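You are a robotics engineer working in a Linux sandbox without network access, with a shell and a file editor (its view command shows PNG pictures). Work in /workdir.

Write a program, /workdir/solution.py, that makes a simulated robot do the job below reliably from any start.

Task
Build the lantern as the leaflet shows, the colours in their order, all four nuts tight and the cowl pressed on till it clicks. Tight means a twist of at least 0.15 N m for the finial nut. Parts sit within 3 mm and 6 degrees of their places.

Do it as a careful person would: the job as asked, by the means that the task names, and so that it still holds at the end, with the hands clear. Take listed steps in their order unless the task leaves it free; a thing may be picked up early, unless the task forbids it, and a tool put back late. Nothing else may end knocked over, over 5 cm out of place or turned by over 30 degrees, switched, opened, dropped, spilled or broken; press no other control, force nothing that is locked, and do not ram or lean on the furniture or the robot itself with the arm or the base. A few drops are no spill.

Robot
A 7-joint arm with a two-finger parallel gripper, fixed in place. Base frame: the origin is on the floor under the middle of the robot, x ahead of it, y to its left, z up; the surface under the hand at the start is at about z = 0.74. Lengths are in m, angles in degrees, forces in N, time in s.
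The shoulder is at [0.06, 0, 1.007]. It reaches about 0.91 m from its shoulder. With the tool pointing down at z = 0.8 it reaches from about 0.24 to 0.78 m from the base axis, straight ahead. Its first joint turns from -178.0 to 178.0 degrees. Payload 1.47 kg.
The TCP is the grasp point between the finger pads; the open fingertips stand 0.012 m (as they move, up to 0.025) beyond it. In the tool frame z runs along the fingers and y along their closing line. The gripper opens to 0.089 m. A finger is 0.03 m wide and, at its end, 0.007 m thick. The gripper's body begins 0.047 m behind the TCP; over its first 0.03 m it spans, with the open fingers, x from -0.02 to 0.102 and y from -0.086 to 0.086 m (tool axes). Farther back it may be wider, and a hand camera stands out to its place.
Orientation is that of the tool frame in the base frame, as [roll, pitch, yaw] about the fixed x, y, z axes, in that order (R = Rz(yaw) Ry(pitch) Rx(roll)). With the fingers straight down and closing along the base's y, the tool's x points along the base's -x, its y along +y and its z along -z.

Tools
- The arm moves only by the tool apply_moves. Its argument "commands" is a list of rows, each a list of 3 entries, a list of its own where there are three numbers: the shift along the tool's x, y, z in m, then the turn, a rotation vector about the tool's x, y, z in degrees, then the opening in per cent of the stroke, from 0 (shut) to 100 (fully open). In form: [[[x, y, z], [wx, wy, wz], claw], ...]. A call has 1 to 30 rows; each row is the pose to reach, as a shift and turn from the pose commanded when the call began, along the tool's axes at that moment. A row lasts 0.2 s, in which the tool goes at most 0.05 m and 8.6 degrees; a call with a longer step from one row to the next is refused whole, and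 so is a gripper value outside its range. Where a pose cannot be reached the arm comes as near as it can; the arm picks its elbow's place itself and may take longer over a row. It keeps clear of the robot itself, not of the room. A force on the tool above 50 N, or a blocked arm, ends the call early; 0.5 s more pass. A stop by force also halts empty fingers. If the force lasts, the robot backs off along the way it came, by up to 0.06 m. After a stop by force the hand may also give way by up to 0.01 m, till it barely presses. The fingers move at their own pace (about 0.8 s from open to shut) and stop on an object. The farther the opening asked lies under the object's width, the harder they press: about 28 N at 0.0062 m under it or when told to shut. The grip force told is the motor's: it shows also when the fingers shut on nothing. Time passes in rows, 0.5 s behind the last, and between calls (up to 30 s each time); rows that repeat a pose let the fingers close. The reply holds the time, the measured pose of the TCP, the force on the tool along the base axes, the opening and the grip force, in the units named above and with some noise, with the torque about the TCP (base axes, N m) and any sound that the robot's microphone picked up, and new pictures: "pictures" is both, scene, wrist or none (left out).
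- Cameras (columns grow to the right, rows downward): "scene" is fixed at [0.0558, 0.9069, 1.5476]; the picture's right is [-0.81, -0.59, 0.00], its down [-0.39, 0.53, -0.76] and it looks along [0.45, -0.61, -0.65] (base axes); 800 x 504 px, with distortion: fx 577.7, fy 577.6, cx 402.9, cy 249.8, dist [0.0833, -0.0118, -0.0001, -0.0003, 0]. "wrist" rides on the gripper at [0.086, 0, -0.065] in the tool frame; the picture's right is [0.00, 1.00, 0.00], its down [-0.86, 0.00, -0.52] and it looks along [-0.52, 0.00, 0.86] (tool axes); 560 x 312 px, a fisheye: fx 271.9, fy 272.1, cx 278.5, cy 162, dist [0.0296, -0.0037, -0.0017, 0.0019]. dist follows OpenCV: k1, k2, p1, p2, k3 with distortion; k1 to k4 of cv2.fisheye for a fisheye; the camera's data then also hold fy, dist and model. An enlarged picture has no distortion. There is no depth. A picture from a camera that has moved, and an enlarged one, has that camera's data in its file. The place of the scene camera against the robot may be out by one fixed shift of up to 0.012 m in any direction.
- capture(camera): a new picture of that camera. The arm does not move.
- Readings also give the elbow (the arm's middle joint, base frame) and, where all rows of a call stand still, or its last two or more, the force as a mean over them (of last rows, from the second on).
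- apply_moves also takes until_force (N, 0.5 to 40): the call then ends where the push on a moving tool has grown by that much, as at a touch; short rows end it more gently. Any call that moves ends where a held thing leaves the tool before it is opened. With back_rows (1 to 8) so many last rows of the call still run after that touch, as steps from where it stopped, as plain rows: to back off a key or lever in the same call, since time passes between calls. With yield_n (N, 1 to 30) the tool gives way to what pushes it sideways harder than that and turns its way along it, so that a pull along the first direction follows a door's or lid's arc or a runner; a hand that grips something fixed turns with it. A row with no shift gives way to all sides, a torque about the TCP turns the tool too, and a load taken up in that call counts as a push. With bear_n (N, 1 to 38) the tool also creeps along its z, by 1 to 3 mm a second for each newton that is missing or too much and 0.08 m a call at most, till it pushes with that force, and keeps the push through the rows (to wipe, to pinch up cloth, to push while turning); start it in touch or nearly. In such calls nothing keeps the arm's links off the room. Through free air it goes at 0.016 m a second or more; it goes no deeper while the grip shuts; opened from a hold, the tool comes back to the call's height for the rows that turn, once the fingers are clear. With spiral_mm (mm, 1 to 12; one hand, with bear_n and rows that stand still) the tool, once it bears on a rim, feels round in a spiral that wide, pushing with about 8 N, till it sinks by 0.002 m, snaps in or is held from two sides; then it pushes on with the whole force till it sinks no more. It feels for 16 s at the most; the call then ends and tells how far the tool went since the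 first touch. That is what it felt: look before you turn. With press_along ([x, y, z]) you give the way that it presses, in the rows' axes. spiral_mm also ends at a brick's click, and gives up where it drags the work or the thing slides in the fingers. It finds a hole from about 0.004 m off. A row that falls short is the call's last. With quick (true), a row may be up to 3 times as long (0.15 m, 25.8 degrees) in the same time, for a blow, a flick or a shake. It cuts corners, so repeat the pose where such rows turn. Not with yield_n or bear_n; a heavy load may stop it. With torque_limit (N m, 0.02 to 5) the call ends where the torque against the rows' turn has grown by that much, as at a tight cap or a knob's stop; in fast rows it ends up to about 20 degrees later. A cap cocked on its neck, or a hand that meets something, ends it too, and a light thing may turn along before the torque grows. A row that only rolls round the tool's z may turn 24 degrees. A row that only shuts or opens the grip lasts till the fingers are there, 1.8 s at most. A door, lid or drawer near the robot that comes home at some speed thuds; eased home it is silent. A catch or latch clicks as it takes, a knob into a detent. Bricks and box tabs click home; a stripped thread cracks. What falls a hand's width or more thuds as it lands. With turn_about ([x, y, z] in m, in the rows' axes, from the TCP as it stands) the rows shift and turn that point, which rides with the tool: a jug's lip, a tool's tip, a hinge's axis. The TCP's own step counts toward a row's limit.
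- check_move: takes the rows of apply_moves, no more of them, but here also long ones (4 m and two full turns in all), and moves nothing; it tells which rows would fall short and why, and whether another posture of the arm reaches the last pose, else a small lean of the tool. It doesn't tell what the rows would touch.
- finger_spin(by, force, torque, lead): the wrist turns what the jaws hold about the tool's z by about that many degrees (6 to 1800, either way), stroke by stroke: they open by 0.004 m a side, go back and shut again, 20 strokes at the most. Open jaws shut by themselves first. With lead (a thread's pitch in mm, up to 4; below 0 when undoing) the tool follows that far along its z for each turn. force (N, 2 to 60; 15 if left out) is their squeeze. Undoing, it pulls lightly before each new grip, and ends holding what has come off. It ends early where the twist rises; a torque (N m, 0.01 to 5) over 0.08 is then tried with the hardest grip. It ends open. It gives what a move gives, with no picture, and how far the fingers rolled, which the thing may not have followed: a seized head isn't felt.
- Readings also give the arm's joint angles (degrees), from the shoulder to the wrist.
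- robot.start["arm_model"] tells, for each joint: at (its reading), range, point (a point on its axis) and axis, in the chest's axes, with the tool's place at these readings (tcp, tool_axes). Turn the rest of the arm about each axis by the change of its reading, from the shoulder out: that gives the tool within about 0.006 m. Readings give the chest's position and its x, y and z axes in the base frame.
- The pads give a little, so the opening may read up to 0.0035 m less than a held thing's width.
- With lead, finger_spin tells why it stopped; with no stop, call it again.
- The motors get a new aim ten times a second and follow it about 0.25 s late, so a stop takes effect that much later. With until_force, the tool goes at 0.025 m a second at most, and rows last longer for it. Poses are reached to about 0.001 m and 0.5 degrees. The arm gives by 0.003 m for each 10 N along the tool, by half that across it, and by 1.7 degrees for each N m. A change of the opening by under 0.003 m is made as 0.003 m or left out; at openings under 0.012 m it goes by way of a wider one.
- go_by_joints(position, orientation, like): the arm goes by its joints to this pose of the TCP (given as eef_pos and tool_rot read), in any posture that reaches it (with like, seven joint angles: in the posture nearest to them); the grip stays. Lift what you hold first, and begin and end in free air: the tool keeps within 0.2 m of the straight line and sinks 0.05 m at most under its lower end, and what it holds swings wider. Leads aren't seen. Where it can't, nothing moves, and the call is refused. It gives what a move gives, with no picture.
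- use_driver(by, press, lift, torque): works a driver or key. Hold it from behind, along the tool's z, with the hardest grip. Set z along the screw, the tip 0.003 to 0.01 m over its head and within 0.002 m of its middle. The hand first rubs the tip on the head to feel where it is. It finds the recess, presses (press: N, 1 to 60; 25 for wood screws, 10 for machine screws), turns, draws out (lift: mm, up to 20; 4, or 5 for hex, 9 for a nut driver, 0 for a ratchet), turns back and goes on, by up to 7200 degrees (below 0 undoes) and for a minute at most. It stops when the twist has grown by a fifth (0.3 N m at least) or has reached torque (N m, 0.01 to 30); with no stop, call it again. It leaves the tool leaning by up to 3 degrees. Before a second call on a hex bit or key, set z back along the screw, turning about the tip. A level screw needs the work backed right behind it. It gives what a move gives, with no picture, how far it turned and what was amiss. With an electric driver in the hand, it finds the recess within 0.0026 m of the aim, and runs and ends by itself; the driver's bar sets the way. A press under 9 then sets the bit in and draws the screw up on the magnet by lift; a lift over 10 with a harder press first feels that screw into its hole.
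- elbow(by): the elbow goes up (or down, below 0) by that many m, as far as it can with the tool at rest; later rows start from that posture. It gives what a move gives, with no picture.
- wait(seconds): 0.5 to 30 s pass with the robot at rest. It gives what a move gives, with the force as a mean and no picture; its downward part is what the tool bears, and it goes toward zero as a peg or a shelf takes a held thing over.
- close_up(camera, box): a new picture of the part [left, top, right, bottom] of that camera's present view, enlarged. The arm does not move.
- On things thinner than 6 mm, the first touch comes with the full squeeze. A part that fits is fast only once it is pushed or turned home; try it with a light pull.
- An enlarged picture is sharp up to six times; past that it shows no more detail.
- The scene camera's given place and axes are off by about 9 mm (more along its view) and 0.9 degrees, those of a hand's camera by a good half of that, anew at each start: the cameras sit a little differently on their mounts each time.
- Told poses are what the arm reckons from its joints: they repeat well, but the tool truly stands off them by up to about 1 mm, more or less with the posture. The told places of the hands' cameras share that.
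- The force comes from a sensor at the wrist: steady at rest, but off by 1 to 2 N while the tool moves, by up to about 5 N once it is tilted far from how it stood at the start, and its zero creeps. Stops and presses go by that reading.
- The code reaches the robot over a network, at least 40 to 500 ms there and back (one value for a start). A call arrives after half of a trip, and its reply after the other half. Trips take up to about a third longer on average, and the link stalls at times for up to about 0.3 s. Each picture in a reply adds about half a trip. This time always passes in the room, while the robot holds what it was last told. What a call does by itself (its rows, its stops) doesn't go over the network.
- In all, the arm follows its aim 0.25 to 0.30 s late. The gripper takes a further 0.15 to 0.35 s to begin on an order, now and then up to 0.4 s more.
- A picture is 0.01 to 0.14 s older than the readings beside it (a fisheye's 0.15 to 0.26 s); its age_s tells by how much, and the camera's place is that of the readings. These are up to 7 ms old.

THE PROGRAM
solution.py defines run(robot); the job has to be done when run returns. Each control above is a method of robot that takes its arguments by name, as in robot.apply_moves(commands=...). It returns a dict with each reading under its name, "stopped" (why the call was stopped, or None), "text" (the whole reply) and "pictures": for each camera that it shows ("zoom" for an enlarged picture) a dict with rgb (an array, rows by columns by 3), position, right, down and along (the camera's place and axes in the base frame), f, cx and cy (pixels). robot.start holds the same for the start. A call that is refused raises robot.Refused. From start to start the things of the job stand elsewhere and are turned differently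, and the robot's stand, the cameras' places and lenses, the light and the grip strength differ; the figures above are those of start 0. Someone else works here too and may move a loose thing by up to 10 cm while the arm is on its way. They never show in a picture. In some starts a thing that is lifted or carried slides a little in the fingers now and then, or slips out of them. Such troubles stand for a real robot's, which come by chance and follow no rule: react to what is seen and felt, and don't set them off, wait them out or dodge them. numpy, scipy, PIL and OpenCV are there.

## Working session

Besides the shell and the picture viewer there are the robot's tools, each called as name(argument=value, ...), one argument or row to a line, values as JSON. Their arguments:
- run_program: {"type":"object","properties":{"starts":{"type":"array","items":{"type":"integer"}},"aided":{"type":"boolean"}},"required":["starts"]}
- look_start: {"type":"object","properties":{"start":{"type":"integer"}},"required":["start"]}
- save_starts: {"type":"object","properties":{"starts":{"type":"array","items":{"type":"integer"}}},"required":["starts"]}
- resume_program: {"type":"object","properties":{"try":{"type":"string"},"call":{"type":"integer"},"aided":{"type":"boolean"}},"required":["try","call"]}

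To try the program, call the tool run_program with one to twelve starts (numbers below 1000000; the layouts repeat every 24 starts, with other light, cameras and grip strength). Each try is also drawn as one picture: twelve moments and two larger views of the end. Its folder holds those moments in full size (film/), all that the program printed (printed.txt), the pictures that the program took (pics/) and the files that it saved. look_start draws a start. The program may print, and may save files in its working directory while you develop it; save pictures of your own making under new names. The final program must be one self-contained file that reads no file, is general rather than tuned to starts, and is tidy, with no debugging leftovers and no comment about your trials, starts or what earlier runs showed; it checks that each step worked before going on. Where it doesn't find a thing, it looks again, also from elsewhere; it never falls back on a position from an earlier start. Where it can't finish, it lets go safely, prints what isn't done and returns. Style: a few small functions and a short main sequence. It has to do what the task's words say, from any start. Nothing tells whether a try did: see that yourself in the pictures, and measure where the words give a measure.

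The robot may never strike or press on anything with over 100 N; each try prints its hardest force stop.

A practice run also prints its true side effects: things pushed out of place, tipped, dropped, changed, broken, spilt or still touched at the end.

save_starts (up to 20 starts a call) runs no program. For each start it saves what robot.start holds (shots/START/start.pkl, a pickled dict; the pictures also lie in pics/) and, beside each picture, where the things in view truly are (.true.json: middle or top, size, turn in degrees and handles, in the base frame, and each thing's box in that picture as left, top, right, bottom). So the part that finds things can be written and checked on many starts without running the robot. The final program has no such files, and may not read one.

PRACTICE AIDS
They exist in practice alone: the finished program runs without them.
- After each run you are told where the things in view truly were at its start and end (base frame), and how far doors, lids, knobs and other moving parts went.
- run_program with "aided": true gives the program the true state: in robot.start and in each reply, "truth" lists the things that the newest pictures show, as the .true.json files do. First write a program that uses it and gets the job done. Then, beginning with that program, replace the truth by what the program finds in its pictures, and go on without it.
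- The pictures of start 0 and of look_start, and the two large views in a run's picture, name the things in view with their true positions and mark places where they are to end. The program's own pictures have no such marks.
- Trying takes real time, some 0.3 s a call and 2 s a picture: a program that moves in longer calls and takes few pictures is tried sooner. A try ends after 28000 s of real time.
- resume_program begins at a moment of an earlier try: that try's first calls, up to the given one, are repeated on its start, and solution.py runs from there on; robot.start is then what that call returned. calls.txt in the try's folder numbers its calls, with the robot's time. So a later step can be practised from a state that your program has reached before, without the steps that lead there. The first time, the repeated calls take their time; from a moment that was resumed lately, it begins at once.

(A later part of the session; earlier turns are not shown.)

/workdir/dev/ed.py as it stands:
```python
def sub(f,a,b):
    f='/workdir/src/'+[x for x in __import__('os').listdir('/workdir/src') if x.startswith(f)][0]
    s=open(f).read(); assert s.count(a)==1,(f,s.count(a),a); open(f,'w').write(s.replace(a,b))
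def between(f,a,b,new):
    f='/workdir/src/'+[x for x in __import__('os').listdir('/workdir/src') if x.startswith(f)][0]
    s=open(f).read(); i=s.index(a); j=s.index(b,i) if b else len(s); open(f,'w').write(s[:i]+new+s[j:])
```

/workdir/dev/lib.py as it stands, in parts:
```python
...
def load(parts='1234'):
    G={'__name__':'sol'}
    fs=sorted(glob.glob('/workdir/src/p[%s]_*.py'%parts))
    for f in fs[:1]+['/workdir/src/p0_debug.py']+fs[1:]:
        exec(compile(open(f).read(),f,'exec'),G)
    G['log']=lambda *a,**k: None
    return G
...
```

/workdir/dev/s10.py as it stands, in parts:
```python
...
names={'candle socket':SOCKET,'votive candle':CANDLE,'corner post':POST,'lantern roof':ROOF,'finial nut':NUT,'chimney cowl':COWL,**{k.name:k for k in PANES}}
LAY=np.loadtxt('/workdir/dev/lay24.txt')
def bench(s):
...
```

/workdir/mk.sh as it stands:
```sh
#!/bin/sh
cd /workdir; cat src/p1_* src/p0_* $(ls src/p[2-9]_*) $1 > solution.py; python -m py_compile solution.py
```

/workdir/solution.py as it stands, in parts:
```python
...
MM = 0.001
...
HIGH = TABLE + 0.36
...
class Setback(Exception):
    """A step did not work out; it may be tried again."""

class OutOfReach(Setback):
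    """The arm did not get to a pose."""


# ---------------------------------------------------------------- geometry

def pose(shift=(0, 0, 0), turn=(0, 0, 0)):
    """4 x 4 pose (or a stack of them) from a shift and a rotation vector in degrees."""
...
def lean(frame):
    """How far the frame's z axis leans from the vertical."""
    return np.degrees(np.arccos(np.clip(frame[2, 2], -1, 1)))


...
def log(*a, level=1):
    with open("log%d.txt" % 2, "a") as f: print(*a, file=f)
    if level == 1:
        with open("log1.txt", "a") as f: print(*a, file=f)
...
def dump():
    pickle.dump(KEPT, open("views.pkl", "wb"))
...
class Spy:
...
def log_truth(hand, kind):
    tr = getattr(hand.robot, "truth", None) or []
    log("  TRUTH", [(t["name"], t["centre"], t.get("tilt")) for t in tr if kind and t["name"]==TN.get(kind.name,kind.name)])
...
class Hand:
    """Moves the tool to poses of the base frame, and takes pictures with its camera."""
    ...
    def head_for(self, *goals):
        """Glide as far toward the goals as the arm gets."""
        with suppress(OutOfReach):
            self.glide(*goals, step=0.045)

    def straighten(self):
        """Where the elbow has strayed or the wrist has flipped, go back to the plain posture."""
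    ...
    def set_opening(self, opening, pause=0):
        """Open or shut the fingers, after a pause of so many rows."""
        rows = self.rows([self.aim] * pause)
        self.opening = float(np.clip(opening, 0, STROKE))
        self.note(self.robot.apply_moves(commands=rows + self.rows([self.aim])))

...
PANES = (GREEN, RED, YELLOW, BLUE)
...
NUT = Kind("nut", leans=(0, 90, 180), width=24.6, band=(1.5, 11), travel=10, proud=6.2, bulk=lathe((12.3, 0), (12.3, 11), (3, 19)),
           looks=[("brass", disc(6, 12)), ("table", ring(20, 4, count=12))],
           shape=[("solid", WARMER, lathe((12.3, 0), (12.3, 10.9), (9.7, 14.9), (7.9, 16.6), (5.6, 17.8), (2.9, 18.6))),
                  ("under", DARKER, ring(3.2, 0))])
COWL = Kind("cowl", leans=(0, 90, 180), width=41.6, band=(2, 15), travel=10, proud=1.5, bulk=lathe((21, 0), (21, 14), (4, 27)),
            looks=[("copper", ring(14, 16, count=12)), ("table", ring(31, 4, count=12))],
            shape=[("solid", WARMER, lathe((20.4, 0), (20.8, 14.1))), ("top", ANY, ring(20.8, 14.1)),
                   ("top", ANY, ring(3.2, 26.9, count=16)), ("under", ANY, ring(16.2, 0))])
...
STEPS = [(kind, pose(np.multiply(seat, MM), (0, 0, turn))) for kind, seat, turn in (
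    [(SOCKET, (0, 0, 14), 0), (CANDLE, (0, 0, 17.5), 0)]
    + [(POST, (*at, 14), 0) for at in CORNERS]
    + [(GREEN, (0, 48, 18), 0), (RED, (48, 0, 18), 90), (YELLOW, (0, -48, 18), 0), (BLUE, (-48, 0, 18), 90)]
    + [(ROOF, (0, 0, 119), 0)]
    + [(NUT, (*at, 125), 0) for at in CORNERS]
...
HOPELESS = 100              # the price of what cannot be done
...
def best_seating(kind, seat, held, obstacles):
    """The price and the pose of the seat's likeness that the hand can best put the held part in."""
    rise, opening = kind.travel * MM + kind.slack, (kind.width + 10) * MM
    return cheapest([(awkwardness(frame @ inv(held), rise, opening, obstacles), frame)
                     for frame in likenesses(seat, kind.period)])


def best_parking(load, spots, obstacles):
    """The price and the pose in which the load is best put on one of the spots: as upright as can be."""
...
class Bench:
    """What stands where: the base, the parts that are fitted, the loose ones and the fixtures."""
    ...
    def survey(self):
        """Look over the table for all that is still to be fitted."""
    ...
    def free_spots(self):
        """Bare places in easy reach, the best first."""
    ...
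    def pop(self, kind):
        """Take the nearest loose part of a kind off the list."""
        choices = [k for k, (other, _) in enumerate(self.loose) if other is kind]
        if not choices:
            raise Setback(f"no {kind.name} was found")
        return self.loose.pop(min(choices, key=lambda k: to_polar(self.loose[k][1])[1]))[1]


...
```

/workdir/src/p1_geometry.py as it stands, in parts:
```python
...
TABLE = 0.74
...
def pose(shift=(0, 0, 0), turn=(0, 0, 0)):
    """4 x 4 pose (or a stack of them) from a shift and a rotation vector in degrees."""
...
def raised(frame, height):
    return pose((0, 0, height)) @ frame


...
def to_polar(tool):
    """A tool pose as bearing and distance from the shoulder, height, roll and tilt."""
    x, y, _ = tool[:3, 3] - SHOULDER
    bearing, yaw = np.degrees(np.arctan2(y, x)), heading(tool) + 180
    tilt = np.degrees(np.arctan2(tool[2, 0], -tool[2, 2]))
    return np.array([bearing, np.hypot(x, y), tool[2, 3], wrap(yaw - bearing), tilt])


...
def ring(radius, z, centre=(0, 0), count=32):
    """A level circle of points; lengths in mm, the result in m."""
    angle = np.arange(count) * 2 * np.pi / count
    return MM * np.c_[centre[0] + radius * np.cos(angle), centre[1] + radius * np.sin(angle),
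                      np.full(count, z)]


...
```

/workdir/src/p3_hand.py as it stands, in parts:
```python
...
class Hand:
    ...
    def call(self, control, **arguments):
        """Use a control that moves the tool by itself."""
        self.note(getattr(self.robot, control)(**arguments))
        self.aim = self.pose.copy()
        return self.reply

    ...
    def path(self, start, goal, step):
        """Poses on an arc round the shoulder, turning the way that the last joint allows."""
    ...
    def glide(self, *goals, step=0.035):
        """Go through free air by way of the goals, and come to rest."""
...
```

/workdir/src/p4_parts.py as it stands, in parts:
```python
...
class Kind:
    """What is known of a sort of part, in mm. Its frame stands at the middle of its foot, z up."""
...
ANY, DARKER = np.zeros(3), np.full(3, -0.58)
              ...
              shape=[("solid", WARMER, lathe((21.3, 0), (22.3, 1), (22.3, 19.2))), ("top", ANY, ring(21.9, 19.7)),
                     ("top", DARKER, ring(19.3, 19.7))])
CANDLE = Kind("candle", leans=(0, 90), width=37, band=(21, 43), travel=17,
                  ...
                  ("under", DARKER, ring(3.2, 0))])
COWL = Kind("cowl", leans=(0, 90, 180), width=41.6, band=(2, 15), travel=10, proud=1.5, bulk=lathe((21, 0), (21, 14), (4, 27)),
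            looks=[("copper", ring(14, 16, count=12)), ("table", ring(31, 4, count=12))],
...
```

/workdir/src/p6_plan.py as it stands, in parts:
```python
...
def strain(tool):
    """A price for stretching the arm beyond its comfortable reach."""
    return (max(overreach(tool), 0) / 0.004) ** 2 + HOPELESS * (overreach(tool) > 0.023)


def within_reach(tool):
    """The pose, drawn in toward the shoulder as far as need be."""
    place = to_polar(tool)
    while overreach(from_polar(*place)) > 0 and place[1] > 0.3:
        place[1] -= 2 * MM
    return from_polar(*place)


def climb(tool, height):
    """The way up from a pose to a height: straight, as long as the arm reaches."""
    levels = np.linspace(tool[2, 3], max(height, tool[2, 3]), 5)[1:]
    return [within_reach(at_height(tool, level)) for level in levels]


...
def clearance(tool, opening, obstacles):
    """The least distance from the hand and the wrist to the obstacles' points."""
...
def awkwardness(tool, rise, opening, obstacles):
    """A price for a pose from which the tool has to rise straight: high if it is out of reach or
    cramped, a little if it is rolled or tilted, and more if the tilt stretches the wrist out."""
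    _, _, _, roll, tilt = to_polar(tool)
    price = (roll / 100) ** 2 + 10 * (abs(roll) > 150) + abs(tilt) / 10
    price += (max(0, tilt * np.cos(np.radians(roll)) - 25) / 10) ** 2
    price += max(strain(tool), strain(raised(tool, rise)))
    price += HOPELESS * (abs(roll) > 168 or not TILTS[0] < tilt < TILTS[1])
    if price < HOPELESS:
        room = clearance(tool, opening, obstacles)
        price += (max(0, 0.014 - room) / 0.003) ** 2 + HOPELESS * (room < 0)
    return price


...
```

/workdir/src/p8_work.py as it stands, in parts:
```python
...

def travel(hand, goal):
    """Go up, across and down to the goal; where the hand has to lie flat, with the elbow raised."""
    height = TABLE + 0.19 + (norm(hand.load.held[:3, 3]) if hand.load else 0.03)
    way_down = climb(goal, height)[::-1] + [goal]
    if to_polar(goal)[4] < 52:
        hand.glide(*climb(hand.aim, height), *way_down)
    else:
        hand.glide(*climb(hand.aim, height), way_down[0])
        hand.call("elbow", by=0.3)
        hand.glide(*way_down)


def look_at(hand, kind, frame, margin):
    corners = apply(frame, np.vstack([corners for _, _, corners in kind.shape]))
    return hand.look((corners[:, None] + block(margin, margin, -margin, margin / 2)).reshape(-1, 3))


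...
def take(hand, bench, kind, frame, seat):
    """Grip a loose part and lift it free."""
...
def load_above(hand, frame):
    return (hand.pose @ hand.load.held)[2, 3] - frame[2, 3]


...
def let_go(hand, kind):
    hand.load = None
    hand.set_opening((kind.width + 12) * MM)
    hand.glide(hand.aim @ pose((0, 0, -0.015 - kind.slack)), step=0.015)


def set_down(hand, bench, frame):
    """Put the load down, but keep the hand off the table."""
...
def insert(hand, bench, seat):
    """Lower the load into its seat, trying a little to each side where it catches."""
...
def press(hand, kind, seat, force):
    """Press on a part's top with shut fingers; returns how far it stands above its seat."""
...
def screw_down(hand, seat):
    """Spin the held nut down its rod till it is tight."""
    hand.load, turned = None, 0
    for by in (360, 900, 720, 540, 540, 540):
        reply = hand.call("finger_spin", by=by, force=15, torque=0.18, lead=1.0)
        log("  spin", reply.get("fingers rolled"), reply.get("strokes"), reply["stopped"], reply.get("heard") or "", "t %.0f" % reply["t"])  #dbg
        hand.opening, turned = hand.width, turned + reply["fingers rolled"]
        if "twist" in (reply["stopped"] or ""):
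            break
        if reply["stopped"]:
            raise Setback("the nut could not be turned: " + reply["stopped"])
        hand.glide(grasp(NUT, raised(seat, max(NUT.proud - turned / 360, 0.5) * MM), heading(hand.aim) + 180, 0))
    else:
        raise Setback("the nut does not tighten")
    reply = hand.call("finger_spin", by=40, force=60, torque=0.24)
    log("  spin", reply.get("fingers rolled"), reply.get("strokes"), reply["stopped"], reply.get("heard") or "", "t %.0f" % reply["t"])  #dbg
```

View /workdir/v/m1.png

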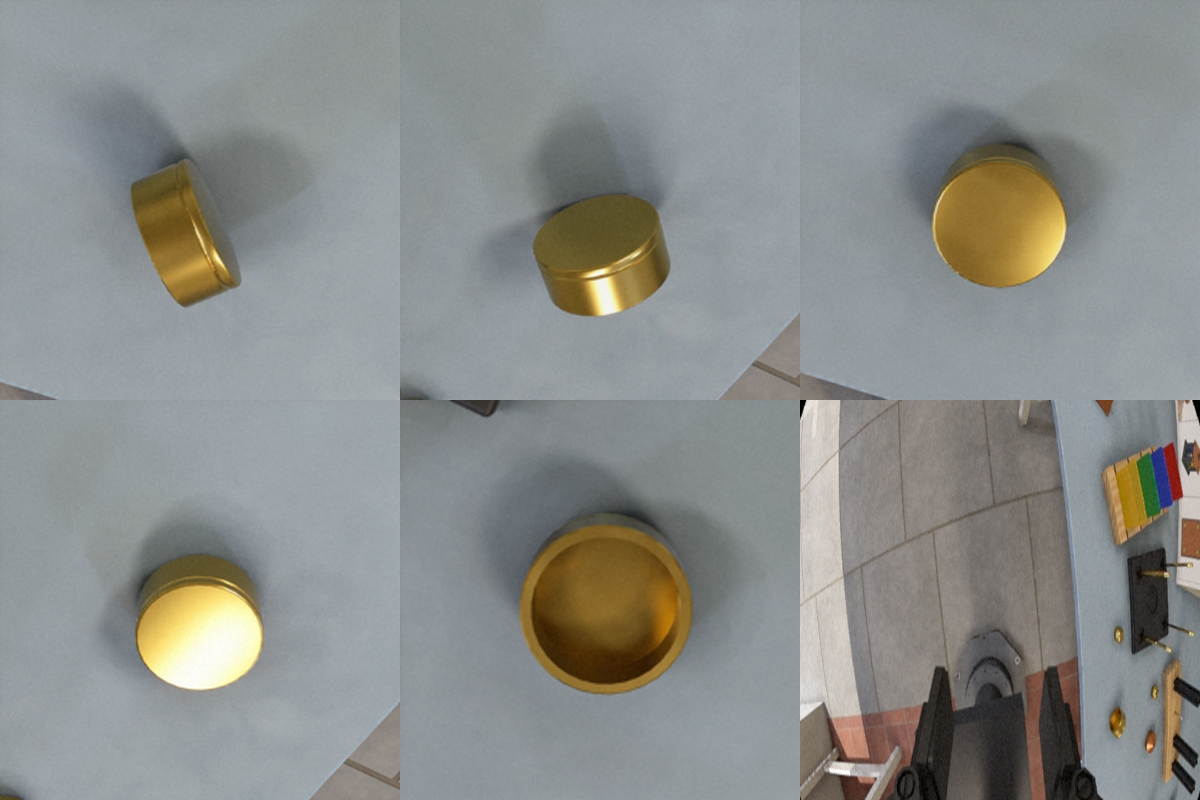

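```bash
cd /workdir && cat > /tmp/ed1.py <<'E'
import sys; sys.path.insert(0,'/workdir/dev')
from ed import *
sub('p4','''("top", DARKER, ring(19.3, 19.7))])''','''("top", DARKER, ring(19.3, 19.7)), ("under", ANY, ring(21.5, 0.2))])''')
sub('p4','COWL = Kind("cowl", leans=(0, 90, 180)','COWL = Kind("cowl", leans=(0, 90, 144, 180)')
sub('p6','''    _, _, _, roll, tilt = to_polar(tool)
    price = (roll''','''    _, _, _, roll, tilt = to_polar(tool)
    backed_off = tool @ pose((0, 0, -0.05))
    price = (roll''')
sub('p6','''    price += max(strain(tool), strain(raised(tool, rise)))''','''    price += max(strain(tool), strain(backed_off), strain(raised(tool, rise)))''')
sub('p6','''        room = clearance(tool, opening, obstacles)
''','''        room = min(clearance(tool, opening, obstacles), clearance(backed_off, opening, obstacles))
''')
between('p8','def travel(','def look_at','''def travel(hand, goal):
    """Go up, across and down to the goal; where the hand has to lie flat, with the elbow raised."""
    height = TABLE + 0.19 + (norm(hand.load.held[:3, 3]) if hand.load else 0.03)
    up, down = climb(hand.aim, height), climb(goal, height)[::-1] + [goal]
    across = [within_reach(frame) for frame in hand.path(up[-1], down[0], 0.1)]
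    if to_polar(goal)[4] < 52:
        hand.glide(*up, *across, *down[1:])
    else:
        hand.glide(*up, *across)
        hand.call("elbow", by=0.3)
        hand.glide(*down)


''')
E
python /tmp/ed1.py; cat dev/s11.py | head -50; cat dev/s10.py
```

```text
# classification of rest poses on saved inspect + near views
from lib import *
G=load('12345678'); globals().update({k:v for k,v in G.items() if k!="__name__"})
K={k.name:k for k in (NUT,COWL,SOCKET,CANDLE)}
from collections import defaultdict
out=defaultdict(list)
def classify(kind,vs,spot):
    r=[]
    for a in kind.leans:
        best=(-1,0,0)
        for like in likenesses(spot,45 if 20<a<160 else 360):
            g=like@kind.resting(a); turn=22*(20<a<160)
            seen,s1=locate(vs[:1],kind.shape,g,(12,12,0,0,0,turn),(9,9,1,0,0,turn),spot)
            if s1>best[0]: best=(s1,seen)
        s1,seen=best; sp=kind.spot(seen,0.74)
        seen2,s2=locate(vs,kind.shape,seen,(0,)*6,(2,2,0.7,0,0,turn/3),sp)
        _,s3=locate(vs[1:],kind.shape,seen,(0,)*6,(2,2,0.7,0,0,turn/3),sp)
        r.append((s1,s2,s3))
    return r
for run in sys.argv[1:]:
    V=views(G,run)
    for v,w in zip(V,V[1:]):
        fs=[f for f in v.rec['fits'] if f[0] in('inspect','inspect0') and f[1] in K]
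        t=v.rec.get('truth')
        if not fs or not t or w.picture.get('model')=='fisheye' or any(f[0].startswith('inspect') for f in w.rec['fits']): continue
        if w.rec.get('truth') and norm(np.subtract(w.rec['truth']['centre'],t['centre']))>0.002: continue
        kind=K[fs[0][1]]
        if norm(fs[0][2][:2,3]-t['centre'][:2])>0.03: continue
        spot=pose((t['centre'][0]+0.004,t['centre'][1]-0.003,0.7405))
        out[kind.name,t.get('tilt')].append((run,classify(kind,[v,w],spot)))
for k,L in sorted(out.items()):
    print(k,len(L))
    L.sort(key=lambda x:x[1][0][1]-max(y[1] for y in x[1][1:]))
    for run,r in L[:6 if k[0]=='nut' else 3]: print('   ',run,' | '.join('%.2f %.2f %.2f'%x for x in r))
from lib import *
G=load("1234567"); globals().update({k:v for k,v in G.items() if k!="__name__"})
names={'candle socket':SOCKET,'votive candle':CANDLE,'corner post':POST,'lantern roof':ROOF,'finial nut':NUT,'chimney cowl':COWL,**{k.name:k for k in PANES}}
LAY=np.loadtxt('/workdir/dev/lay24.txt')
def bench(s):
    b=Bench.__new__(Bench); x,y,lx,ly,lh=LAY[s]
    b.base=pose((round(x*20)/20,round(y*20)/20,TABLE),(0,0,90*(s==21))); b.top=TABLE; b.fitted=[]; b.doubts=[]
    b.loose=[(names[t['name']],pose((*t['centre'][:2],TABLE+names[t['name']].rest*MM),(0,0,t['yaw']))) for t in truth(s) if t['name'] in names]
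    b.fixtures=[apply(pose((lx,ly,TABLE),(0,0,lh)),LEAFLET.bulk)]+[apply(f,k.stand) for k,f in b.loose if k.rest]
    return b
def job(s):
    b=bench(s); out=[]
    if len(b.loose)!=16: out.append('only %d parts'%len(b.loose))
    for kind,seat in STEPS:
        try: f=b.pop(kind)
        except Setback: continue
        seat=b.base@seat
        price,yaw,tilt=best_grasp(kind,f,seat,b.obstacles())[:3]
        if price>9 or tilt: out.append('%s d%.2f p%.0f r%.0f t%.0f'%(kind.name[:4],to_polar(f)[1],price,wrap(yaw-to_polar(f)[0]),tilt)+('!!!' if price>30 else ''))
        b.fitted.append((kind,seat))
    return '%d: '%s+' | '.join(out)
if __name__=='__main__':
    from multiprocessing import Pool
    for l in Pool(2).map(job,range(24)): print(l)
```

```bash
cd /workdir/dev && nproc && time python s10.py
```

```text
2
0: post d0.71 p4 r-2 t10 | post d0.71 p4 r3 t10 | post d0.72 p4 r8 t10 | post d0.73 p3 r12 t10 | roof d0.75 p3 r-1 t15 | cowl d0.38 p11 r136 t-15
1: roof d0.83 p11 r10 t40 | nut d0.64 p9 r-21 t-10 | cowl d0.39 p9 r-54 t10
2: roof d0.85 p17 r4 t50
3: roof d0.79 p5 r15 t25
4: post d0.69 p2 r-49 t5 | post d0.73 p4 r45 t20 | roof d0.73 p2 r-18 t10
5: red  d0.73 p6 r58 t20 | roof d0.81 p6 r-13 t30 | nut d0.46 p12 r129 t-20
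6: nut d0.33 p12 r-143 t-20 | nut d0.37 p10 r-20 t5
7: cand d0.72 p9 r1 t10 | roof d0.78 p4 r-2 t20 | nut d0.73 p9 r-3 t10
8: red  d0.69 p2 r68 t5 | roof d0.78 p4 r-12 t20 | nut d0.41 p10 r-43 t15 | nut d0.72 p9 r3 t5 | cowl d0.46 p11 r106 t-15
9: roof d0.73 p2 r-16 t10 | nut d0.38 p12 r134 t-20 | nut d0.63 p9 r-2 t-10
10: red  d0.70 p3 r59 t5 | roof d0.76 p4 r15 t20 | nut d0.53 p12 r-108 t-20 | nut d0.75 p10 r5 t15
11: red  d0.70 p2 r57 t5 | roof d0.79 p5 r19 t25 | nut d0.63 p17 r-60 t-20
12: post d0.67 p3 r-80 t10 | post d0.69 p2 r-75 t5 | post d0.71 p4 r19 t10 | post d0.73 p3 r24 t15 | red  d0.75 p13 r58 t30 | blue d0.71 p3 r56 t10 | roof d0.81 p7 r6 t30 | nut d0.56 p10 r-18 t15
13: roof d0.81 p7 r-7 t30 | nut d0.46 p11 r-96 t-20
14: roof d0.78 p5 r-6 t25
15: red  d0.77 p50 r65 t40!!! | blue d0.72 p5 r63 t20 | roof d0.79 p5 r21 t25 | nut d0.65 p9 r-49 t-10 | nut d0.74 p10 r-6 t15
16: red  d0.71 p3 r53 t10 | nut d0.77 p10 r7 t20
17: roof d0.83 p11 r4 t40 | nut d0.66 p15 r-52 t-10
18: gree d0.69 p1 r42 t5 | red  d0.76 p13 r47 t30 | blue d0.73 p4 r45 t15 | roof d0.80 p5 r-5 t25 | nut d0.63 p10 r-66 t-15
19: roof d0.76 p4 r-20 t20 | nut d0.59 p10 r-14 t-15
20: sock d0.77 p10 r-6 t20 | red  d0.70 p4 r68 t10 | roof d0.78 p5 r-6 t20
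21: sock d0.72 p9 r5 t5 | post d0.70 p3 r-46 t10 | post d0.74 p5 r-43 t20 | post d0.79 p8 r-40 t35 | nut d0.49 p10 r-36 t-20 | nut d0.81 p11 r-5 t30
22: post d0.70 p3 r1 t5 | post d0.71 p4 r6 t10 | post d0.72 p4 r11 t10 | post d0.73 p3 r16 t15 | red  d0.71 p3 r52 t10 | roof d0.83 p10 r15 t40 | nut d0.49 p10 r-70 t-15
23: red  d0.71 p6 r68 t15 | nut d0.39 p12 r138 t-15 | nut d0.50 p10 r-92 t-10
real	2m33.731s
user	3m48.337s
sys	0m52.131s
```

```bash
cd /workdir && python dev/sum.py 027 | grep -E "spins|====" | cut -c1-250 | head -30; grep -h "pressed" runs/02[67]_*/log1.txt | grep snap | head -5;  grep -h " down" runs/02[67]_*/log1.txt | awk '{print}' | python -c "
import sys
z=[float(l.split('[')[1].split()[2]) for l in sys.stdin]
import numpy as np
z=np.array(z); print(len(z), np.sort(z)[:15])"
```

```text
===== 027_start15
spins  | press 
===== 027_start17
spins 360 900 720 197! 1! 360 900 720 167! 1! | press n0.0 n0.4
===== 027_start19
spins 360 900 720 176! 1! 360 900 720 191! 1! 360 900 720 181! 1! 360 900 720 175! 1! | press n-0.1 n0.0 n0.3 n0.1 c-0.3*
===== 027_start20
spins  | press 
===== 027_start22
spins 360 900 720 186! 1! 360 900 720 193! 1! 360 900 720 196! 1! 360 900 720 186! 1! | press n-0.4 n-0.4 n-0.2 n-0.3 c-0.7*
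===== 027_start23
spins 360 900 720 186! 1! 360 900 720 196! 1! 360 900 720 182! 1! 360 900 720 202! 1! | press n0.0 n0.3 n0.6 n0.6 c0.7*
===== 027_start25
spins  | press g0.7
===== 027_start27
spins 360 900 720 185! 1! 360 900 720 164! 2! 360 900 720 194! 1! 360 900 720 188! 1! | press n0.3 n0.1 n0.1 n0.1 c0.1*
===== 027_start30
spins 360 900 720 176! 1! 360 900 720 190! 1! 360 900 720 177! 1! 360 900 720 187! 1! | press n-0.1 n-0.1 n-0.2 n0.0 c-0.7*
===== 027_start37
spins 360 900 720 187! 1! 360 900 720 177! 1! 360 900 720 198! 1! 360 900 720 177! 1! | press b1.0 n0.2 n0.1 n0.4 n0.4 c0.2*
===== 027_start40
spins 360 900 720 186! 1! 360 900 720 191! 40 360 900 720 175! 1! 360 900 720 192! 1! | press n-0.1 n-0.2 n-0.1 n0.1 c-0.7*
===== 027_start45
spins  | press 
  pressed -0.2 [-10.0, -4.4, 25.9] snap
  pressed 0.1 [-10.6, -6.0, 27.5] snap
  pressed 0.5 [-8.6, -3.6, 23.8] snap
  pressed -0.7 [-9.4, -6.0, 27.0] snap
  pressed -0.5 [-10.7, -2.4, 26.5] snap
363 [-1.2 -0.8 -0.6 -0.6 -0.4 -0.4 -0.4 -0.3 -0.3 -0.3 -0.3 -0.3 -0.3 -0.2
 -0.2]
```

```bash
cd /workdir && grep "finger_spin" runs/027_start40/log2.txt | sed -n 9,10p | cut -c1-1000; ls runs/027_start40
```

```text
    [219] finger_spin {'by': 540, 'force': 15, 'torque': 0.18, 'lead': 1.0} t: 878.8 | eef_pos: [0.5981, 0.0517, 0.8915] | tool_rot: [180.0, -0.2, 31.0] | wrist_force: [0.2, -0.6, -0.1] | mean force: [0.1, -0.44, -0.1] | torque: [0.08, 0.04, 0.0] | width: 0.0376 | finger_force: 0.1 | joint angles: [3.3, 17.6, 2.4, 107.3, -0.8, 55.0, -25.0] | elbow: [0.1979, 0.01, 1.2699] | chest position: [0.0001, 0.0001, 1.007] | chest axes: [[1.0, 0.0, 0.0], [0.0, 1.0, 0.0], [0.0, 0.0, 1.0]] | fingers rolled: 191.0 | strokes: 3 | stopped: the twist at the wrist rose to the torque asked for
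    [220] finger_spin {'by': 40, 'force': 60, 'torque': 0.24} t: 894.6 | eef_pos: [0.5983, 0.0516, 0.8913] | tool_rot: [180.0, -0.2, -17.0] | wrist_force: [0.3, -0.3, -0.1] | mean force: [0.28, -0.48, -0.21] | torque: [0.04, 0.04, 0.0] | width: 0.0368 | finger_force: 0.0 | joint angles: [8.7, 17.7, -3.5, 107.2, 1.2, 55.0, 21.6] | elbow: [0.1981, 0.018, 1.2699] | chest position: [0.0001, 0.0001, 1.007] | chest axes: [[1.0, 0.0, 0.0], [0.0, 1.0, 0.0], [0.0, 0.0, 1.0]] | fingers rolled: 40.0 | strokes: 2
calls.txt
film
film.png
log1.txt
log2.txt
pics
printed.txt
solution.py
views.pkl
```

```bash
cd /workdir && cat > src/p9_main.py <<'E'
# ---------------------------------------------------------------- the job

def fetch(hand, bench, kind, seat):
    """Take a loose part in a grip that can seat it; on the way it may be righted and taken anew."""
    frame = bench.pop(kind)
    for _ in range(5):
        take(hand, bench, kind, frame, seat)
        load, obstacles = hand.load, bench.obstacles()
        askew = lean(load.origin) > 20 or kind is NUT and abs(to_polar(hand.pose)[4]) > 2
        if kind in PANES or not askew and best_seating(kind, seat, load.held, obstacles)[0] < 60:
            return
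        price, frame = best_parking(load, bench.free_spots(), obstacles)
        log("  park %.1f lean %.0f" % (price, lean(frame)), to_polar(frame @ inv(load.held)).round(2))  #dbg
        frame = frame if price < HOPELESS else load.origin
        set_down(hand, bench, frame)
    raise Setback(f"the {kind.name} could not be taken in a fitting grip")


def press_home(hand, kind, seat):
    """Press on a part that was let go, and make sure that it is home; the cowl has to click."""
    for force in (32, 38) if kind is COWL else (10, 20):
        above = press(hand, kind, seat, force)
        if above < -0.004:
            raise Setback(f"the {kind.name} is not at its seat")
        if above < 0.0025 and (kind is not COWL or "snap" in hand.heard):
            return
    raise DeadEnd(f"the {kind.name} did not go home")


def fit(hand, bench, kind, seat):
    """Take a loose part and put it home."""
    fetch(hand, bench, kind, seat)
    hand.heard = ""
    seat = insert(hand, bench, seat)
    doubtful = abs(load_above(hand, seat)) > 0.002
    if kind is NUT:
        screw_down(hand, seat)
    let_go(hand, kind)
    if doubtful or kind.proud:
        press_home(hand, kind, seat)
    bench.fitted.append((kind, seat))


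def free_hand(hand, bench):
    """Put back what is held, and open the fingers."""
    load = hand.load
    if load and hand.width > load.kind.width * MM / 2:
        hand.head_for(*climb(hand.aim, TABLE + 0.25))
        hand.straighten()
        set_down(hand, bench, load.origin)
    hand.load = None
    hand.set_opening(max(hand.opening, hand.width + 0.012))


def do_step(hand, bench, kind, seat):
    """Fit one part; after a setback, look over the table anew and try again."""
    log(kind.name.upper())  #dbg
    for attempt in range(6):
        try:
            if attempt or bench.base is None:
                free_hand(hand, bench)
                bench.survey()
                if attempt: log_truth(hand, kind)  #dbg
            return fit(hand, bench, kind, bench.base @ seat)
        except (Setback, hand.robot.Refused) as trouble:
            print(f"Setback with the {kind.name}: {trouble}")
            bench.upset.add(kind)
            log("SETBACK", trouble, hand.width, hand.reply.get("heard"), "t %.0f" % hand.reply["t"], (hand.pose[:3, 3] * 1000).round(), hand.load and ((hand.pose @ hand.load.held - hand.load.origin)[:3, 3] * 1000).round())  #dbg
    raise DeadEnd(f"the {kind.name} could not be fitted")


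def run(robot):
    robot = Spy(robot)  #dbg
    hand = Hand(robot)
    bench = Bench(hand)
    try:
        for kind, seat in STEPS:
            do_step(hand, bench, kind, seat)
        print("The lantern is built.")
    except Exception as trouble:
        log("GAVE UP"); log(traceback.format_exc())  #dbg
        print(f"Stopped: {trouble}. Not fitted:", ", ".join(kind.name for kind, _ in STEPS[len(bench.fitted):]))
        with suppress(Setback, robot.Refused):
            free_hand(hand, bench)
    with suppress(Setback, robot.Refused):
        hand.head_for(*climb(hand.aim, HIGH))
    dump()  #dbg
E
cat > /tmp/ed2.py <<'E'
import sys; sys.path.insert(0,'/workdir/dev')
from ed import *
sub('p1','''class OutOfReach(Setback):
    """The arm did not get to a pose."""
''','''class OutOfReach(Setback):
    """The arm did not get to a pose."""


class DeadEnd(Exception):
    """The job cannot go on."""
''')
sub('p8','''raise Setback("the nut could not be turned: "''','''raise DeadEnd("the nut could not be turned: "''')
sub('p8','''raise Setback("the nut does not tighten")''','''raise DeadEnd("the nut does not tighten")''')
E
python /tmp/ed2.py && printf '\n\n' >> src/p8_work.py && ./mk.sh && cat > final.sh <<'E'
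#!/bin/sh
cd /workdir; cat $(ls src/p[1-9]_*) | grep -v '#dbg$' > solution.py; python -m py_compile solution.py
E
chmod +x final.sh; wc -l solution.py
```

```text
1265 solution.py
```

run_program(
  starts=[15,45,25,17,20,2,21,12],
  aided=true,
)

```text
start 15: the program ran to its end; ended at 1761 s after 434 calls; force stops 0; side effects: none; picture: runs/034_start15/film.png
truly, at the start (base frame, m): candle socket middle [0.408, 0.042, 0.75], turned 159.0 degrees; votive candle middle [0.543, -0.252, 0.767], turned -173.0 degrees; corner post middle [0.639, 0.043, 0.818], turned -93.0 degrees; blue pane middle [0.642, 0.426, 0.802], turned -81.0 degrees; corner post middle [0.635, -0.017, 0.818], turned -93.0 degrees; yellow pane middle [0.543, 0.411, 0.802], turned -81.0 degrees; corner post middle [0.632, -0.077, 0.818], turned -93.0 degrees; red pane middle [0.692, 0.434, 0.802], turned -81.0 degrees; corner post middle [0.629, -0.137, 0.818], turned -93.0 degrees; green pane middle [0.593, 0.418, 0.802], turned -81.0 degrees; lantern roof middle [0.569, 0.598, 0.766], turned 161.0 degrees; finial nut middle [0.795, -0.108, 0.749], turned -104.0 degrees; finial nut middle [0.685, 0.192, 0.749], turned -167.0 degrees; finial nut middle [0.515, -0.021, 0.749], turned -160.0 degrees; finial nut middle [0.649, -0.206, 0.749], turned 133.0 degrees; chimney cowl middle [0.46, -0.086, 0.753], turned -134.0 degrees
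truly, at the end (base frame, m): corner post middle [0.599, 0.152, 0.807], turned -90.0 degrees; blue pane middle [0.502, 0.2, 0.809], turned -90.0 degrees; yellow pane middle [0.55, 0.152, 0.809], turned -180.0 degrees; corner post middle [0.502, 0.152, 0.807], turned -93.0 degrees; corner post middle [0.502, 0.248, 0.807], turned -88.0 degrees; lantern roof middle [0.551, 0.2, 0.885], turned 90.0 degrees; finial nut middle [0.502, 0.152, 0.875], turned -95.0 degrees; finial nut middle [0.502, 0.248, 0.875], turned -141.0 degrees; finial nut middle [0.598, 0.248, 0.875], turned -150.0 degrees; finial nut middle [0.598, 0.152, 0.875], turned 171.0 degrees; chimney cowl middle [0.551, 0.2, 0.915], turned -103.0 degrees; lantern base middle [0.55, 0.2, 0.807], turned -90.0 degrees; slotted block middle [0.617, 0.422, 0.756], turned -81.0 degrees; post block middle [0.633, -0.047, 0.77], turned -93.0 degrees
Setback with the post: the hand cannot get at the post
Setback with the roof: the roof has been moved
Setback with the nut: the arm was stopped: stopped in row 3: the held thing left the tool; the commanded pose is now the measured one
The lantern is built.

start 45: the program ran to its end; ended at 760 s after 338 calls; force stops 0; side effects: none; picture: runs/034_start45/film.png
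truly, at the start (base frame, m): candle socket middle [0.203, 0.702, 0.75], turned -82.0 degrees; votive candle middle [0.462, 0.433, 0.767], turned -70.0 degrees; corner post middle [0.427, 0.55, 0.818], turned 6.0 degrees; blue pane middle [0.014, 0.595, 0.802], turned -9.0 degrees; corner post middle [0.487, 0.555, 0.818], turned 6.0 degrees; yellow pane middle [-0.001, 0.496, 0.802], turned -9.0 degrees; corner post middle [0.547, 0.561, 0.818], turned 6.0 degrees; red pane middle [0.022, 0.644, 0.802], turned -9.0 degrees; corner post middle [0.606, 0.567, 0.818], turned 6.0 degrees; green pane middle [0.006, 0.546, 0.802], turned -9.0 degrees; lantern roof middle [-0.215, 0.51, 0.766], turned 58.0 degrees; finial nut middle [0.481, 0.692, 0.749], turned -66.0 degrees; finial nut middle [0.391, 0.383, 0.749], turned -99.0 degrees; finial nut middle [0.317, 0.421, 0.749], turned 98.0 degrees; finial nut middle [0.534, 0.345, 0.749], turned -31.0 degrees; chimney cowl middle [0.239, 0.361, 0.753], turned -29.0 degrees
truly, at the end (base frame, m): votive candle middle [0.2, 0.501, 0.785], turned -40.0 degrees; corner post middle [0.152, 0.548, 0.807], turned 0.0 degrees; blue pane middle [0.2, 0.453, 0.809], turned -180.0 degrees; corner post middle [0.152, 0.452, 0.807], turned 1.0 degrees; yellow pane middle [0.248, 0.501, 0.809], turned -90.0 degrees; corner post middle [0.248, 0.549, 0.807], turned 90.0 degrees; red pane middle [0.199, 0.548, 0.809], turned -180.0 degrees; corner post middle [0.248, 0.452, 0.807], turned 89.0 degrees; green pane middle [0.152, 0.501, 0.809], turned -90.0 degrees; lantern roof middle [-0.215, 0.51, 0.766], turned 58.0 degrees; finial nut middle [0.481, 0.692, 0.749], turned -66.0 degrees; finial nut middle [0.391, 0.383, 0.749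], turned -99.0 degrees; finial nut middle [0.317, 0.421, 0.749], turned 98.0 degrees; finial nut middle [0.534, 0.345, 0.749], turned -31.0 degrees; chimney cowl middle [0.239, 0.361, 0.753], turned -29.0 degrees; slotted block middle [0.01, 0.57, 0.756], turned -9.0 degrees
Setback with the post: the post is not where it was seen
Setback with the roof: the arm does not get there
Setback with the roof: the arm does not get there
Setback with the roof: the arm does not get there
Setback with the roof: the arm does not get there
Setback with the roof: the arm does not get there
Setback with the roof: the arm does not get there
Stopped: the roof could not be fitted. Not fitted: roof, nut, nut, nut, nut, cowl

start 25: the program ran to its end; ended at 1559 s after 346 calls; force stops 0; side effects: none; picture: runs/034_start25/film.png
truly, at the start (base frame, m): candle socket middle [0.683, 0.108, 0.75], turned -48.0 degrees; votive candle middle [0.549, -0.141, 0.767], turned 152.0 degrees; corner post middle [0.59, 0.142, 0.818], turned -91.0 degrees; blue pane middle [0.449, 0.522, 0.802], turned -87.0 degrees; corner post middle [0.588, 0.082, 0.818], turned -91.0 degrees; yellow pane middle [0.349, 0.517, 0.802], turned -87.0 degrees; corner post middle [0.587, 0.022, 0.818], turned -91.0 degrees; red pane middle [0.499, 0.524, 0.802], turned -87.0 degrees; corner post middle [0.585, -0.037, 0.818], turned -91.0 degrees; green pane middle [0.399, 0.519, 0.802], turned -87.0 degrees; lantern roof middle [0.499, 0.71, 0.766], turned 23.0 degrees; finial nut middle [0.618, 0.429, 0.749], turned 148.0 degrees; finial nut middle [0.65, 0.343, 0.749], turned -148.0 degrees; finial nut middle [0.633, 0.277, 0.749], turned 5.0 degrees; finial nut middle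 [0.737, -0.083, 0.749], turned -60.0 degrees; chimney cowl middle [0.379, 0.22, 0.753], turned -79.0 degrees
truly, at the end (base frame, m): corner post middle [0.452, 0.251, 0.807], turned -90.0 degrees; blue pane middle [0.452, 0.299, 0.809], turned -90.0 degrees; corner post middle [0.452, 0.347, 0.807], turned -180.0 degrees; yellow pane middle [0.5, 0.251, 0.809], turned 180.0 degrees; corner post middle [0.548, 0.251, 0.807], turned -180.0 degrees; lantern roof middle [0.501, 0.299, 0.885], turned -90.0 degrees; finial nut middle [0.452, 0.252, 0.875], turned 127.0 degrees; finial nut middle [0.452, 0.348, 0.875], turned 172.0 degrees; finial nut middle [0.548, 0.348, 0.875], turned -2.0 degrees; finial nut middle [0.548, 0.252, 0.875], turned -65.0 degrees; chimney cowl middle [0.501, 0.299, 0.915], turned -34.0 degrees; lantern base middle [0.5, 0.3, 0.807], turned -90.0 degrees; slotted block middle [0.424, 0.521, 0.756], turned -87.0 degrees; post block middle [0.587, 0.052, 0.77], turned -91.0 degrees; leaflet middle [0.813, 0.451, 0.873], turned -87.0 degrees
Setback with the yellow pane: the arm was stopped: stopped in row 6: the held thing left the tool; the commanded pose is now the measured one
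The lantern is built.

start 17: the program ran to its end; ended at 479 s after 197 calls; force stops 0; side effects: none; picture: runs/034_start17/film.png
truly, at the start (base frame, m): candle socket middle [0.406, -0.06, 0.75], turned -9.0 degrees; votive candle middle [0.417, 0.206, 0.767], turned 42.0 degrees; corner post middle [0.692, 0.117, 0.818], turned -113.0 degrees; blue pane middle [0.471, 0.451, 0.802], turned -81.0 degrees; corner post middle [0.669, 0.061, 0.818], turned -113.0 degrees; yellow pane middle [0.372, 0.436, 0.802], turned -81.0 degrees; corner post middle [0.645, 0.006, 0.818], turned -113.0 degrees; red pane middle [0.521, 0.459, 0.802], turned -81.0 degrees; corner post middle [0.622, -0.049, 0.818], turned -113.0 degrees; green pane middle [0.422, 0.444, 0.802], turned -81.0 degrees; lantern roof middle [0.542, 0.681, 0.766], turned 104.0 degrees; finial nut middle [0.676, 0.239, 0.749], turned 104.0 degrees; finial nut middle [0.369, 0.279, 0.749], turned 115.0 degrees; finial nut middle [0.451, -0.195, 0.749], turned -11.0 degrees; finial nut middle [0.733, -0.187, 0.749], turned -163.0 degrees; chimney cowl middle [0.532, -0.134, 0.753], turned -64.0 degrees
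truly, at the end (base frame, m): corner post middle [0.502, 0.203, 0.807], turned -90.0 degrees; blue pane middle [0.503, 0.251, 0.809], turned -90.0 degrees; corner post middle [0.503, 0.299, 0.807], turned -180.0 degrees; corner post middle [0.598, 0.298, 0.807], turned -179.0 degrees; green pane middle [0.55, 0.299, 0.809], turned -180.0 degrees; lantern roof middle [0.55, 0.251, 0.885], turned 0.0 degrees; finial nut middle [0.676, 0.239, 0.749], turned 104.0 degrees; finial nut middle [0.926, 0.314, 0.753], turned 0.0 degrees; finial nut middle [0.451, -0.195, 0.749], turned -11.0 degrees; finial nut middle [0.733, -0.187, 0.749], turned -163.0 degrees; chimney cowl middle [0.532, -0.134, 0.753], turned -64.0 degrees; lantern base middle [0.55, 0.25, 0.807], turned -90.0 degrees; slotted block middle [0.446, 0.448, 0.756], turned -81.0 degrees; post block middle [0.657, 0.034, 0.77], turned -113.0 degrees; leaflet middle [0.784, 0.58, 0.873], turned -80.0 degrees
Stopped: the nut could not be turned: the grip shut on nothing. Not fitted: nut, nut, nut, nut, cowl

start 20: the program ran to its end; ended at 1681 s after 440 calls; force stops 0; side effects: none; picture: runs/034_start20/film.png
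truly, at the start (base frame, m): candle socket middle [0.827, -0.072, 0.75], turned 79.0 degrees; votive candle middle [0.468, 0.04, 0.767], turned -96.0 degrees; corner post middle [0.611, -0.057, 0.818], turned -82.0 degrees; blue pane middle [0.634, 0.313, 0.802], turned -85.0 degrees; corner post middle [0.619, -0.117, 0.818], turned -82.0 degrees; yellow pane middle [0.534, 0.305, 0.802], turned -85.0 degrees; corner post middle [0.627, -0.176, 0.818], turned -82.0 degrees; red pane middle [0.684, 0.317, 0.802], turned -85.0 degrees; corner post middle [0.635, -0.236, 0.818], turned -82.0 degrees; green pane middle [0.584, 0.309, 0.802], turned -85.0 degrees; lantern roof middle [0.637, 0.525, 0.766], turned -54.0 degrees; finial nut middle [0.743, 0.135, 0.749], turned -17.0 degrees; finial nut middle [0.466, -0.075, 0.749], turned -39.0 degrees; finial nut middle [0.525, -0.101, 0.749], turned 5.0 degrees; finial nut middle [0.507, -0.354, 0.749], turned 82.0 degrees; chimney cowl middle [0.441, -0.339, 0.753], turned -9.0 degrees
truly, at the end (base frame, m): corner post middle [0.648, 0.148, 0.807], turned 0.0 degrees; blue pane middle [0.552, 0.1, 0.809], turned -90.0 degrees; corner post middle [0.552, 0.052, 0.807], turned -90.0 degrees; corner post middle [0.552, 0.148, 0.807], turned -89.0 degrees; green pane middle [0.599, 0.149, 0.809], turned -180.0 degrees; lantern roof middle [0.6, 0.1, 0.885], turned -90.0 degrees; finial nut middle [0.552, 0.052, 0.875], turned -38.0 degrees; finial nut middle [0.648, 0.052, 0.875], turned 120.0 degrees; finial nut middle [0.648, 0.148, 0.875], turned 9.0 degrees; finial nut middle [0.552, 0.148, 0.875], turned 123.0 degrees; chimney cowl middle [0.6, 0.1, 0.915], turned 52.0 degrees; lantern base middle [0.6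, 0.1, 0.807], turned -90.0 degrees; slotted block middle [0.609, 0.311, 0.756], turned -85.0 degrees; post block middle [0.624, -0.147, 0.77], turned -83.0 degrees
Setback with the post: the post is not where it was seen
Setback with the nut: the arm was stopped: stopped in row 13: the held thing left the tool; the commanded pose is now the measured one
Setback with the nut: the arm was stopped: stopped in row 3: the held thing left the tool; the commanded pose is now the measured one
Setback with the nut: the fingers met something at the nut
The lantern is built.

start 2: the program ran to its end; ended at 1453 s after 298 calls; force stops 0; side effects: none; picture: runs/034_start2/film.png
truly, at the start (base frame, m): candle socket middle [0.391, 0.267, 0.75], turned -25.0 degrees; votive candle middle [0.39, 0.134, 0.767], turned -166.0 degrees; corner post middle [0.605, 0.066, 0.818], turned -85.0 degrees; blue pane middle [0.517, 0.409, 0.802], turned -77.0 degrees; corner post middle [0.61, 0.006, 0.818], turned -85.0 degrees; yellow pane middle [0.42, 0.387, 0.802], turned -77.0 degrees; corner post middle [0.616, -0.054, 0.818], turned -85.0 degrees; red pane middle [0.566, 0.421, 0.802], turned -77.0 degrees; corner post middle [0.621, -0.113, 0.818], turned -85.0 degrees; green pane middle [0.468, 0.398, 0.802], turned -77.0 degrees; lantern roof middle [0.699, 0.567, 0.766], turned -89.0 degrees; finial nut middle [0.724, 0.179, 0.749], turned 128.0 degrees; finial nut middle [0.446, 0.058, 0.749], turned 126.0 degrees; finial nut middle [0.621, -0.188, 0.749], turned -45.0 degrees; finial nut middle [0.492, -0.165, 0.749], turned -68.0 degrees; chimney cowl middle [0.479, -0.081, 0.753], turned -18.0 degrees
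truly, at the end (base frame, m): corner post middle [0.598, 0.152, 0.807], turned -90.0 degrees; blue pane middle [0.502, 0.2, 0.809], turned -90.0 degrees; yellow pane middle [0.55, 0.153, 0.809], turned 180.0 degrees; corner post middle [0.502, 0.249, 0.807], turned 0.0 degrees; corner post middle [0.502, 0.153, 0.807], turned -90.0 degrees; lantern roof middle [0.55, 0.201, 0.885], turned -180.0 degrees; finial nut middle [0.502, 0.152, 0.875], turned 106.0 degrees; finial nut middle [0.598, 0.248, 0.875], turned 106.0 degrees; finial nut middle [0.502, 0.248, 0.875], turned 24.0 degrees; finial nut middle [0.598, 0.152, 0.875], turned -59.0 degrees; chimney cowl middle [0.55, 0.201, 0.915], turned 12.0 degrees; lantern base middle [0.55, 0.2, 0.807], turned -90.0 degrees; slotted block middle [0.493, 0.404, 0.756], turned -77.0 degrees; post block middle [0.612, -0.024, 0.77], turned -85.0 degrees
The lantern is built.

start 21: the program ran to its end; ended at 831 s after 404 calls; force stops 0; side effects: none; picture: runs/034_start21/film.png
truly, at the start (base frame, m): candle socket middle [0.203, 0.702, 0.75], turned -82.0 degrees; votive candle middle [0.462, 0.433, 0.767], turned -70.0 degrees; corner post middle [0.427, 0.55, 0.818], turned 6.0 degrees; blue pane middle [0.014, 0.595, 0.802], turned -9.0 degrees; corner post middle [0.487, 0.555, 0.818], turned 6.0 degrees; yellow pane middle [-0.001, 0.496, 0.802], turned -9.0 degrees; corner post middle [0.547, 0.561, 0.818], turned 6.0 degrees; red pane middle [0.022, 0.644, 0.802], turned -9.0 degrees; corner post middle [0.606, 0.567, 0.818], turned 6.0 degrees; green pane middle [0.006, 0.546, 0.802], turned -9.0 degrees; lantern roof middle [-0.215, 0.51, 0.766], turned 58.0 degrees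; finial nut middle [0.481, 0.692, 0.749], turned -66.0 degrees; finial nut middle [0.391, 0.383, 0.749], turned -99.0 degrees; finial nut middle [0.317, 0.421, 0.749], turned 98.0 degrees; finial nut middle [0.534, 0.345, 0.749], turned -31.0 degrees; chimney cowl middle [0.239, 0.361, 0.753], turned -29.0 degrees
truly, at the end (base frame, m): votive candle middle [0.201, 0.5, 0.785], turned -41.0 degrees; corner post middle [0.152, 0.549, 0.807], turned 90.0 degrees; blue pane middle [0.201, 0.451, 0.809], turned 180.0 degrees; corner post middle [0.248, 0.549, 0.807], turned 0.0 degrees; yellow pane middle [0.248, 0.501, 0.809], turned -90.0 degrees; corner post middle [0.152, 0.452, 0.807], turned 92.0 degrees; red pane middle [0.2, 0.548, 0.809], turned 180.0 degrees; corner post middle [0.248, 0.452, 0.807], turned 0.0 degrees; green pane middle [0.152, 0.501, 0.809], turned -90.0 degrees; lantern roof middle [-0.215, 0.51, 0.766], turned 58.0 degrees; finial nut middle [0.481, 0.692, 0.749], turned -66.0 degrees; finial nut middle [0.391, 0.383, 0.749], turned -99.0 degrees; finial nut middle [0.317, 0.421, 0.749], turned 98.0 degrees; finial nut middle [0.534, 0.345, 0.749], turned -31.0 degrees; chimney cowl middle [0.239, 0.361, 0.753], turned -29.0 degrees; slotted block middle [0.01, 0.57, 0.756], turned -9.0 degrees
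Setback with the socket: the arm was stopped: stopped in row 7: the held thing left the tool; the commanded pose is now the measured one
Setback with the post: the post is not where it was seen
Setback with the post: the arm does not get there
Setback with the roof: the arm does not get there
Setback with the roof: the arm does not get there
Setback with the roof: the arm does not get there
Setback with the roof: the arm does not get there
Setback with the roof: the arm does not get there
Setback with the roof: the arm does not get there
Stopped: the roof could not be fitted. Not fitted: roof, nut, nut, nut, nut, cowl

start 12: the program ran to its end; ended at 743 s after 386 calls; force stops 0; side effects: none; picture: runs/034_start12/film.png
truly, at the start (base frame, m): candle socket middle [0.535, 0.037, 0.75], turned 12.0 degrees; votive candle middle [0.62, 0.024, 0.767], turned 68.0 degrees; corner post middle [0.734, 0.027, 0.818], turned -78.0 degrees; blue pane middle [0.645, 0.395, 0.802], turned -90.0 degrees; corner post middle [0.747, -0.032, 0.818], turned -78.0 degrees; yellow pane middle [0.545, 0.395, 0.802], turned -90.0 degrees; corner post middle [0.76, -0.09, 0.818], turned -78.0 degrees; red pane middle [0.695, 0.395, 0.802], turned -90.0 degrees; corner post middle [0.773, -0.149, 0.818], turned -78.0 degrees; green pane middle [0.595, 0.395, 0.802], turned -90.0 degrees; lantern roof middle [0.61, 0.599, 0.766], turned -142.0 degrees; finial nut middle [0.49, 0.266, 0.749], turned 131.0 degrees; finial nut middle [0.537, 0.29, 0.749], turned -92.0 degrees; finial nut middle [0.613, -0.092, 0.749], turned 79.0 degrees; finial nut middle [0.714, -0.241, 0.749], turned 162.0 degrees; chimney cowl middle [0.588, -0.222, 0.753], turned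 146.0 degrees
truly, at the end (base frame, m): candle socket middle [0.65, 0.2, 0.764], turned 27.0 degrees; votive candle middle [0.649, 0.2, 0.785], turned 54.0 degrees; corner post middle [0.698, 0.248, 0.807], turned -3.0 degrees; blue pane middle [0.645, 0.395, 0.802], turned -90.0 degrees; corner post middle [0.698, 0.152, 0.807], turned -90.0 degrees; yellow pane middle [0.649, 0.152, 0.809], turned -180.0 degrees; corner post middle [0.602, 0.248, 0.807], turned -90.0 degrees; red pane middle [0.697, 0.199, 0.809], turned -90.0 degrees; corner post middle [0.602, 0.152, 0.807], turned -90.0 degrees; green pane middle [0.649, 0.249, 0.809], turned -180.0 degrees; lantern roof middle [0.61, 0.599, 0.766], turned -142.0 degrees; finial nut middle [0.49, 0.266, 0.749], turned 131.0 degrees; finial nut middle [0.537, 0.29, 0.749], turned -92.0 degrees; finial nut middle [0.613, -0.092, 0.749], turned 79.0 degrees; finial nut middle [0.714, -0.241, 0.749], turned 162.0 degrees; chimney cowl middle [0.588, -0.222, 0.753], turned 146.0 degrees
Setback with the post: the post is not where it was seen
Setback with the green pane: the green pane has been moved
Setback with the yellow pane: the yellow pane has been moved
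Setback with the yellow pane: the yellow pane has been moved
Setback with the blue pane: the blue pane is not where it was seen
Setback with the blue pane: the blue pane is not where it was seen
Setback with the blue pane: the blue pane is not where it was seen
Setback with the blue pane: the blue pane is not where it was seen
Setback with the blue pane: the blue pane is not where it was seen
Setback with the blue pane: the blue pane is not where it was seen
Stopped: the blue pane could not be fitted. Not fitted: blue pane, roof, nut, nut, nut, nut, cowl
```

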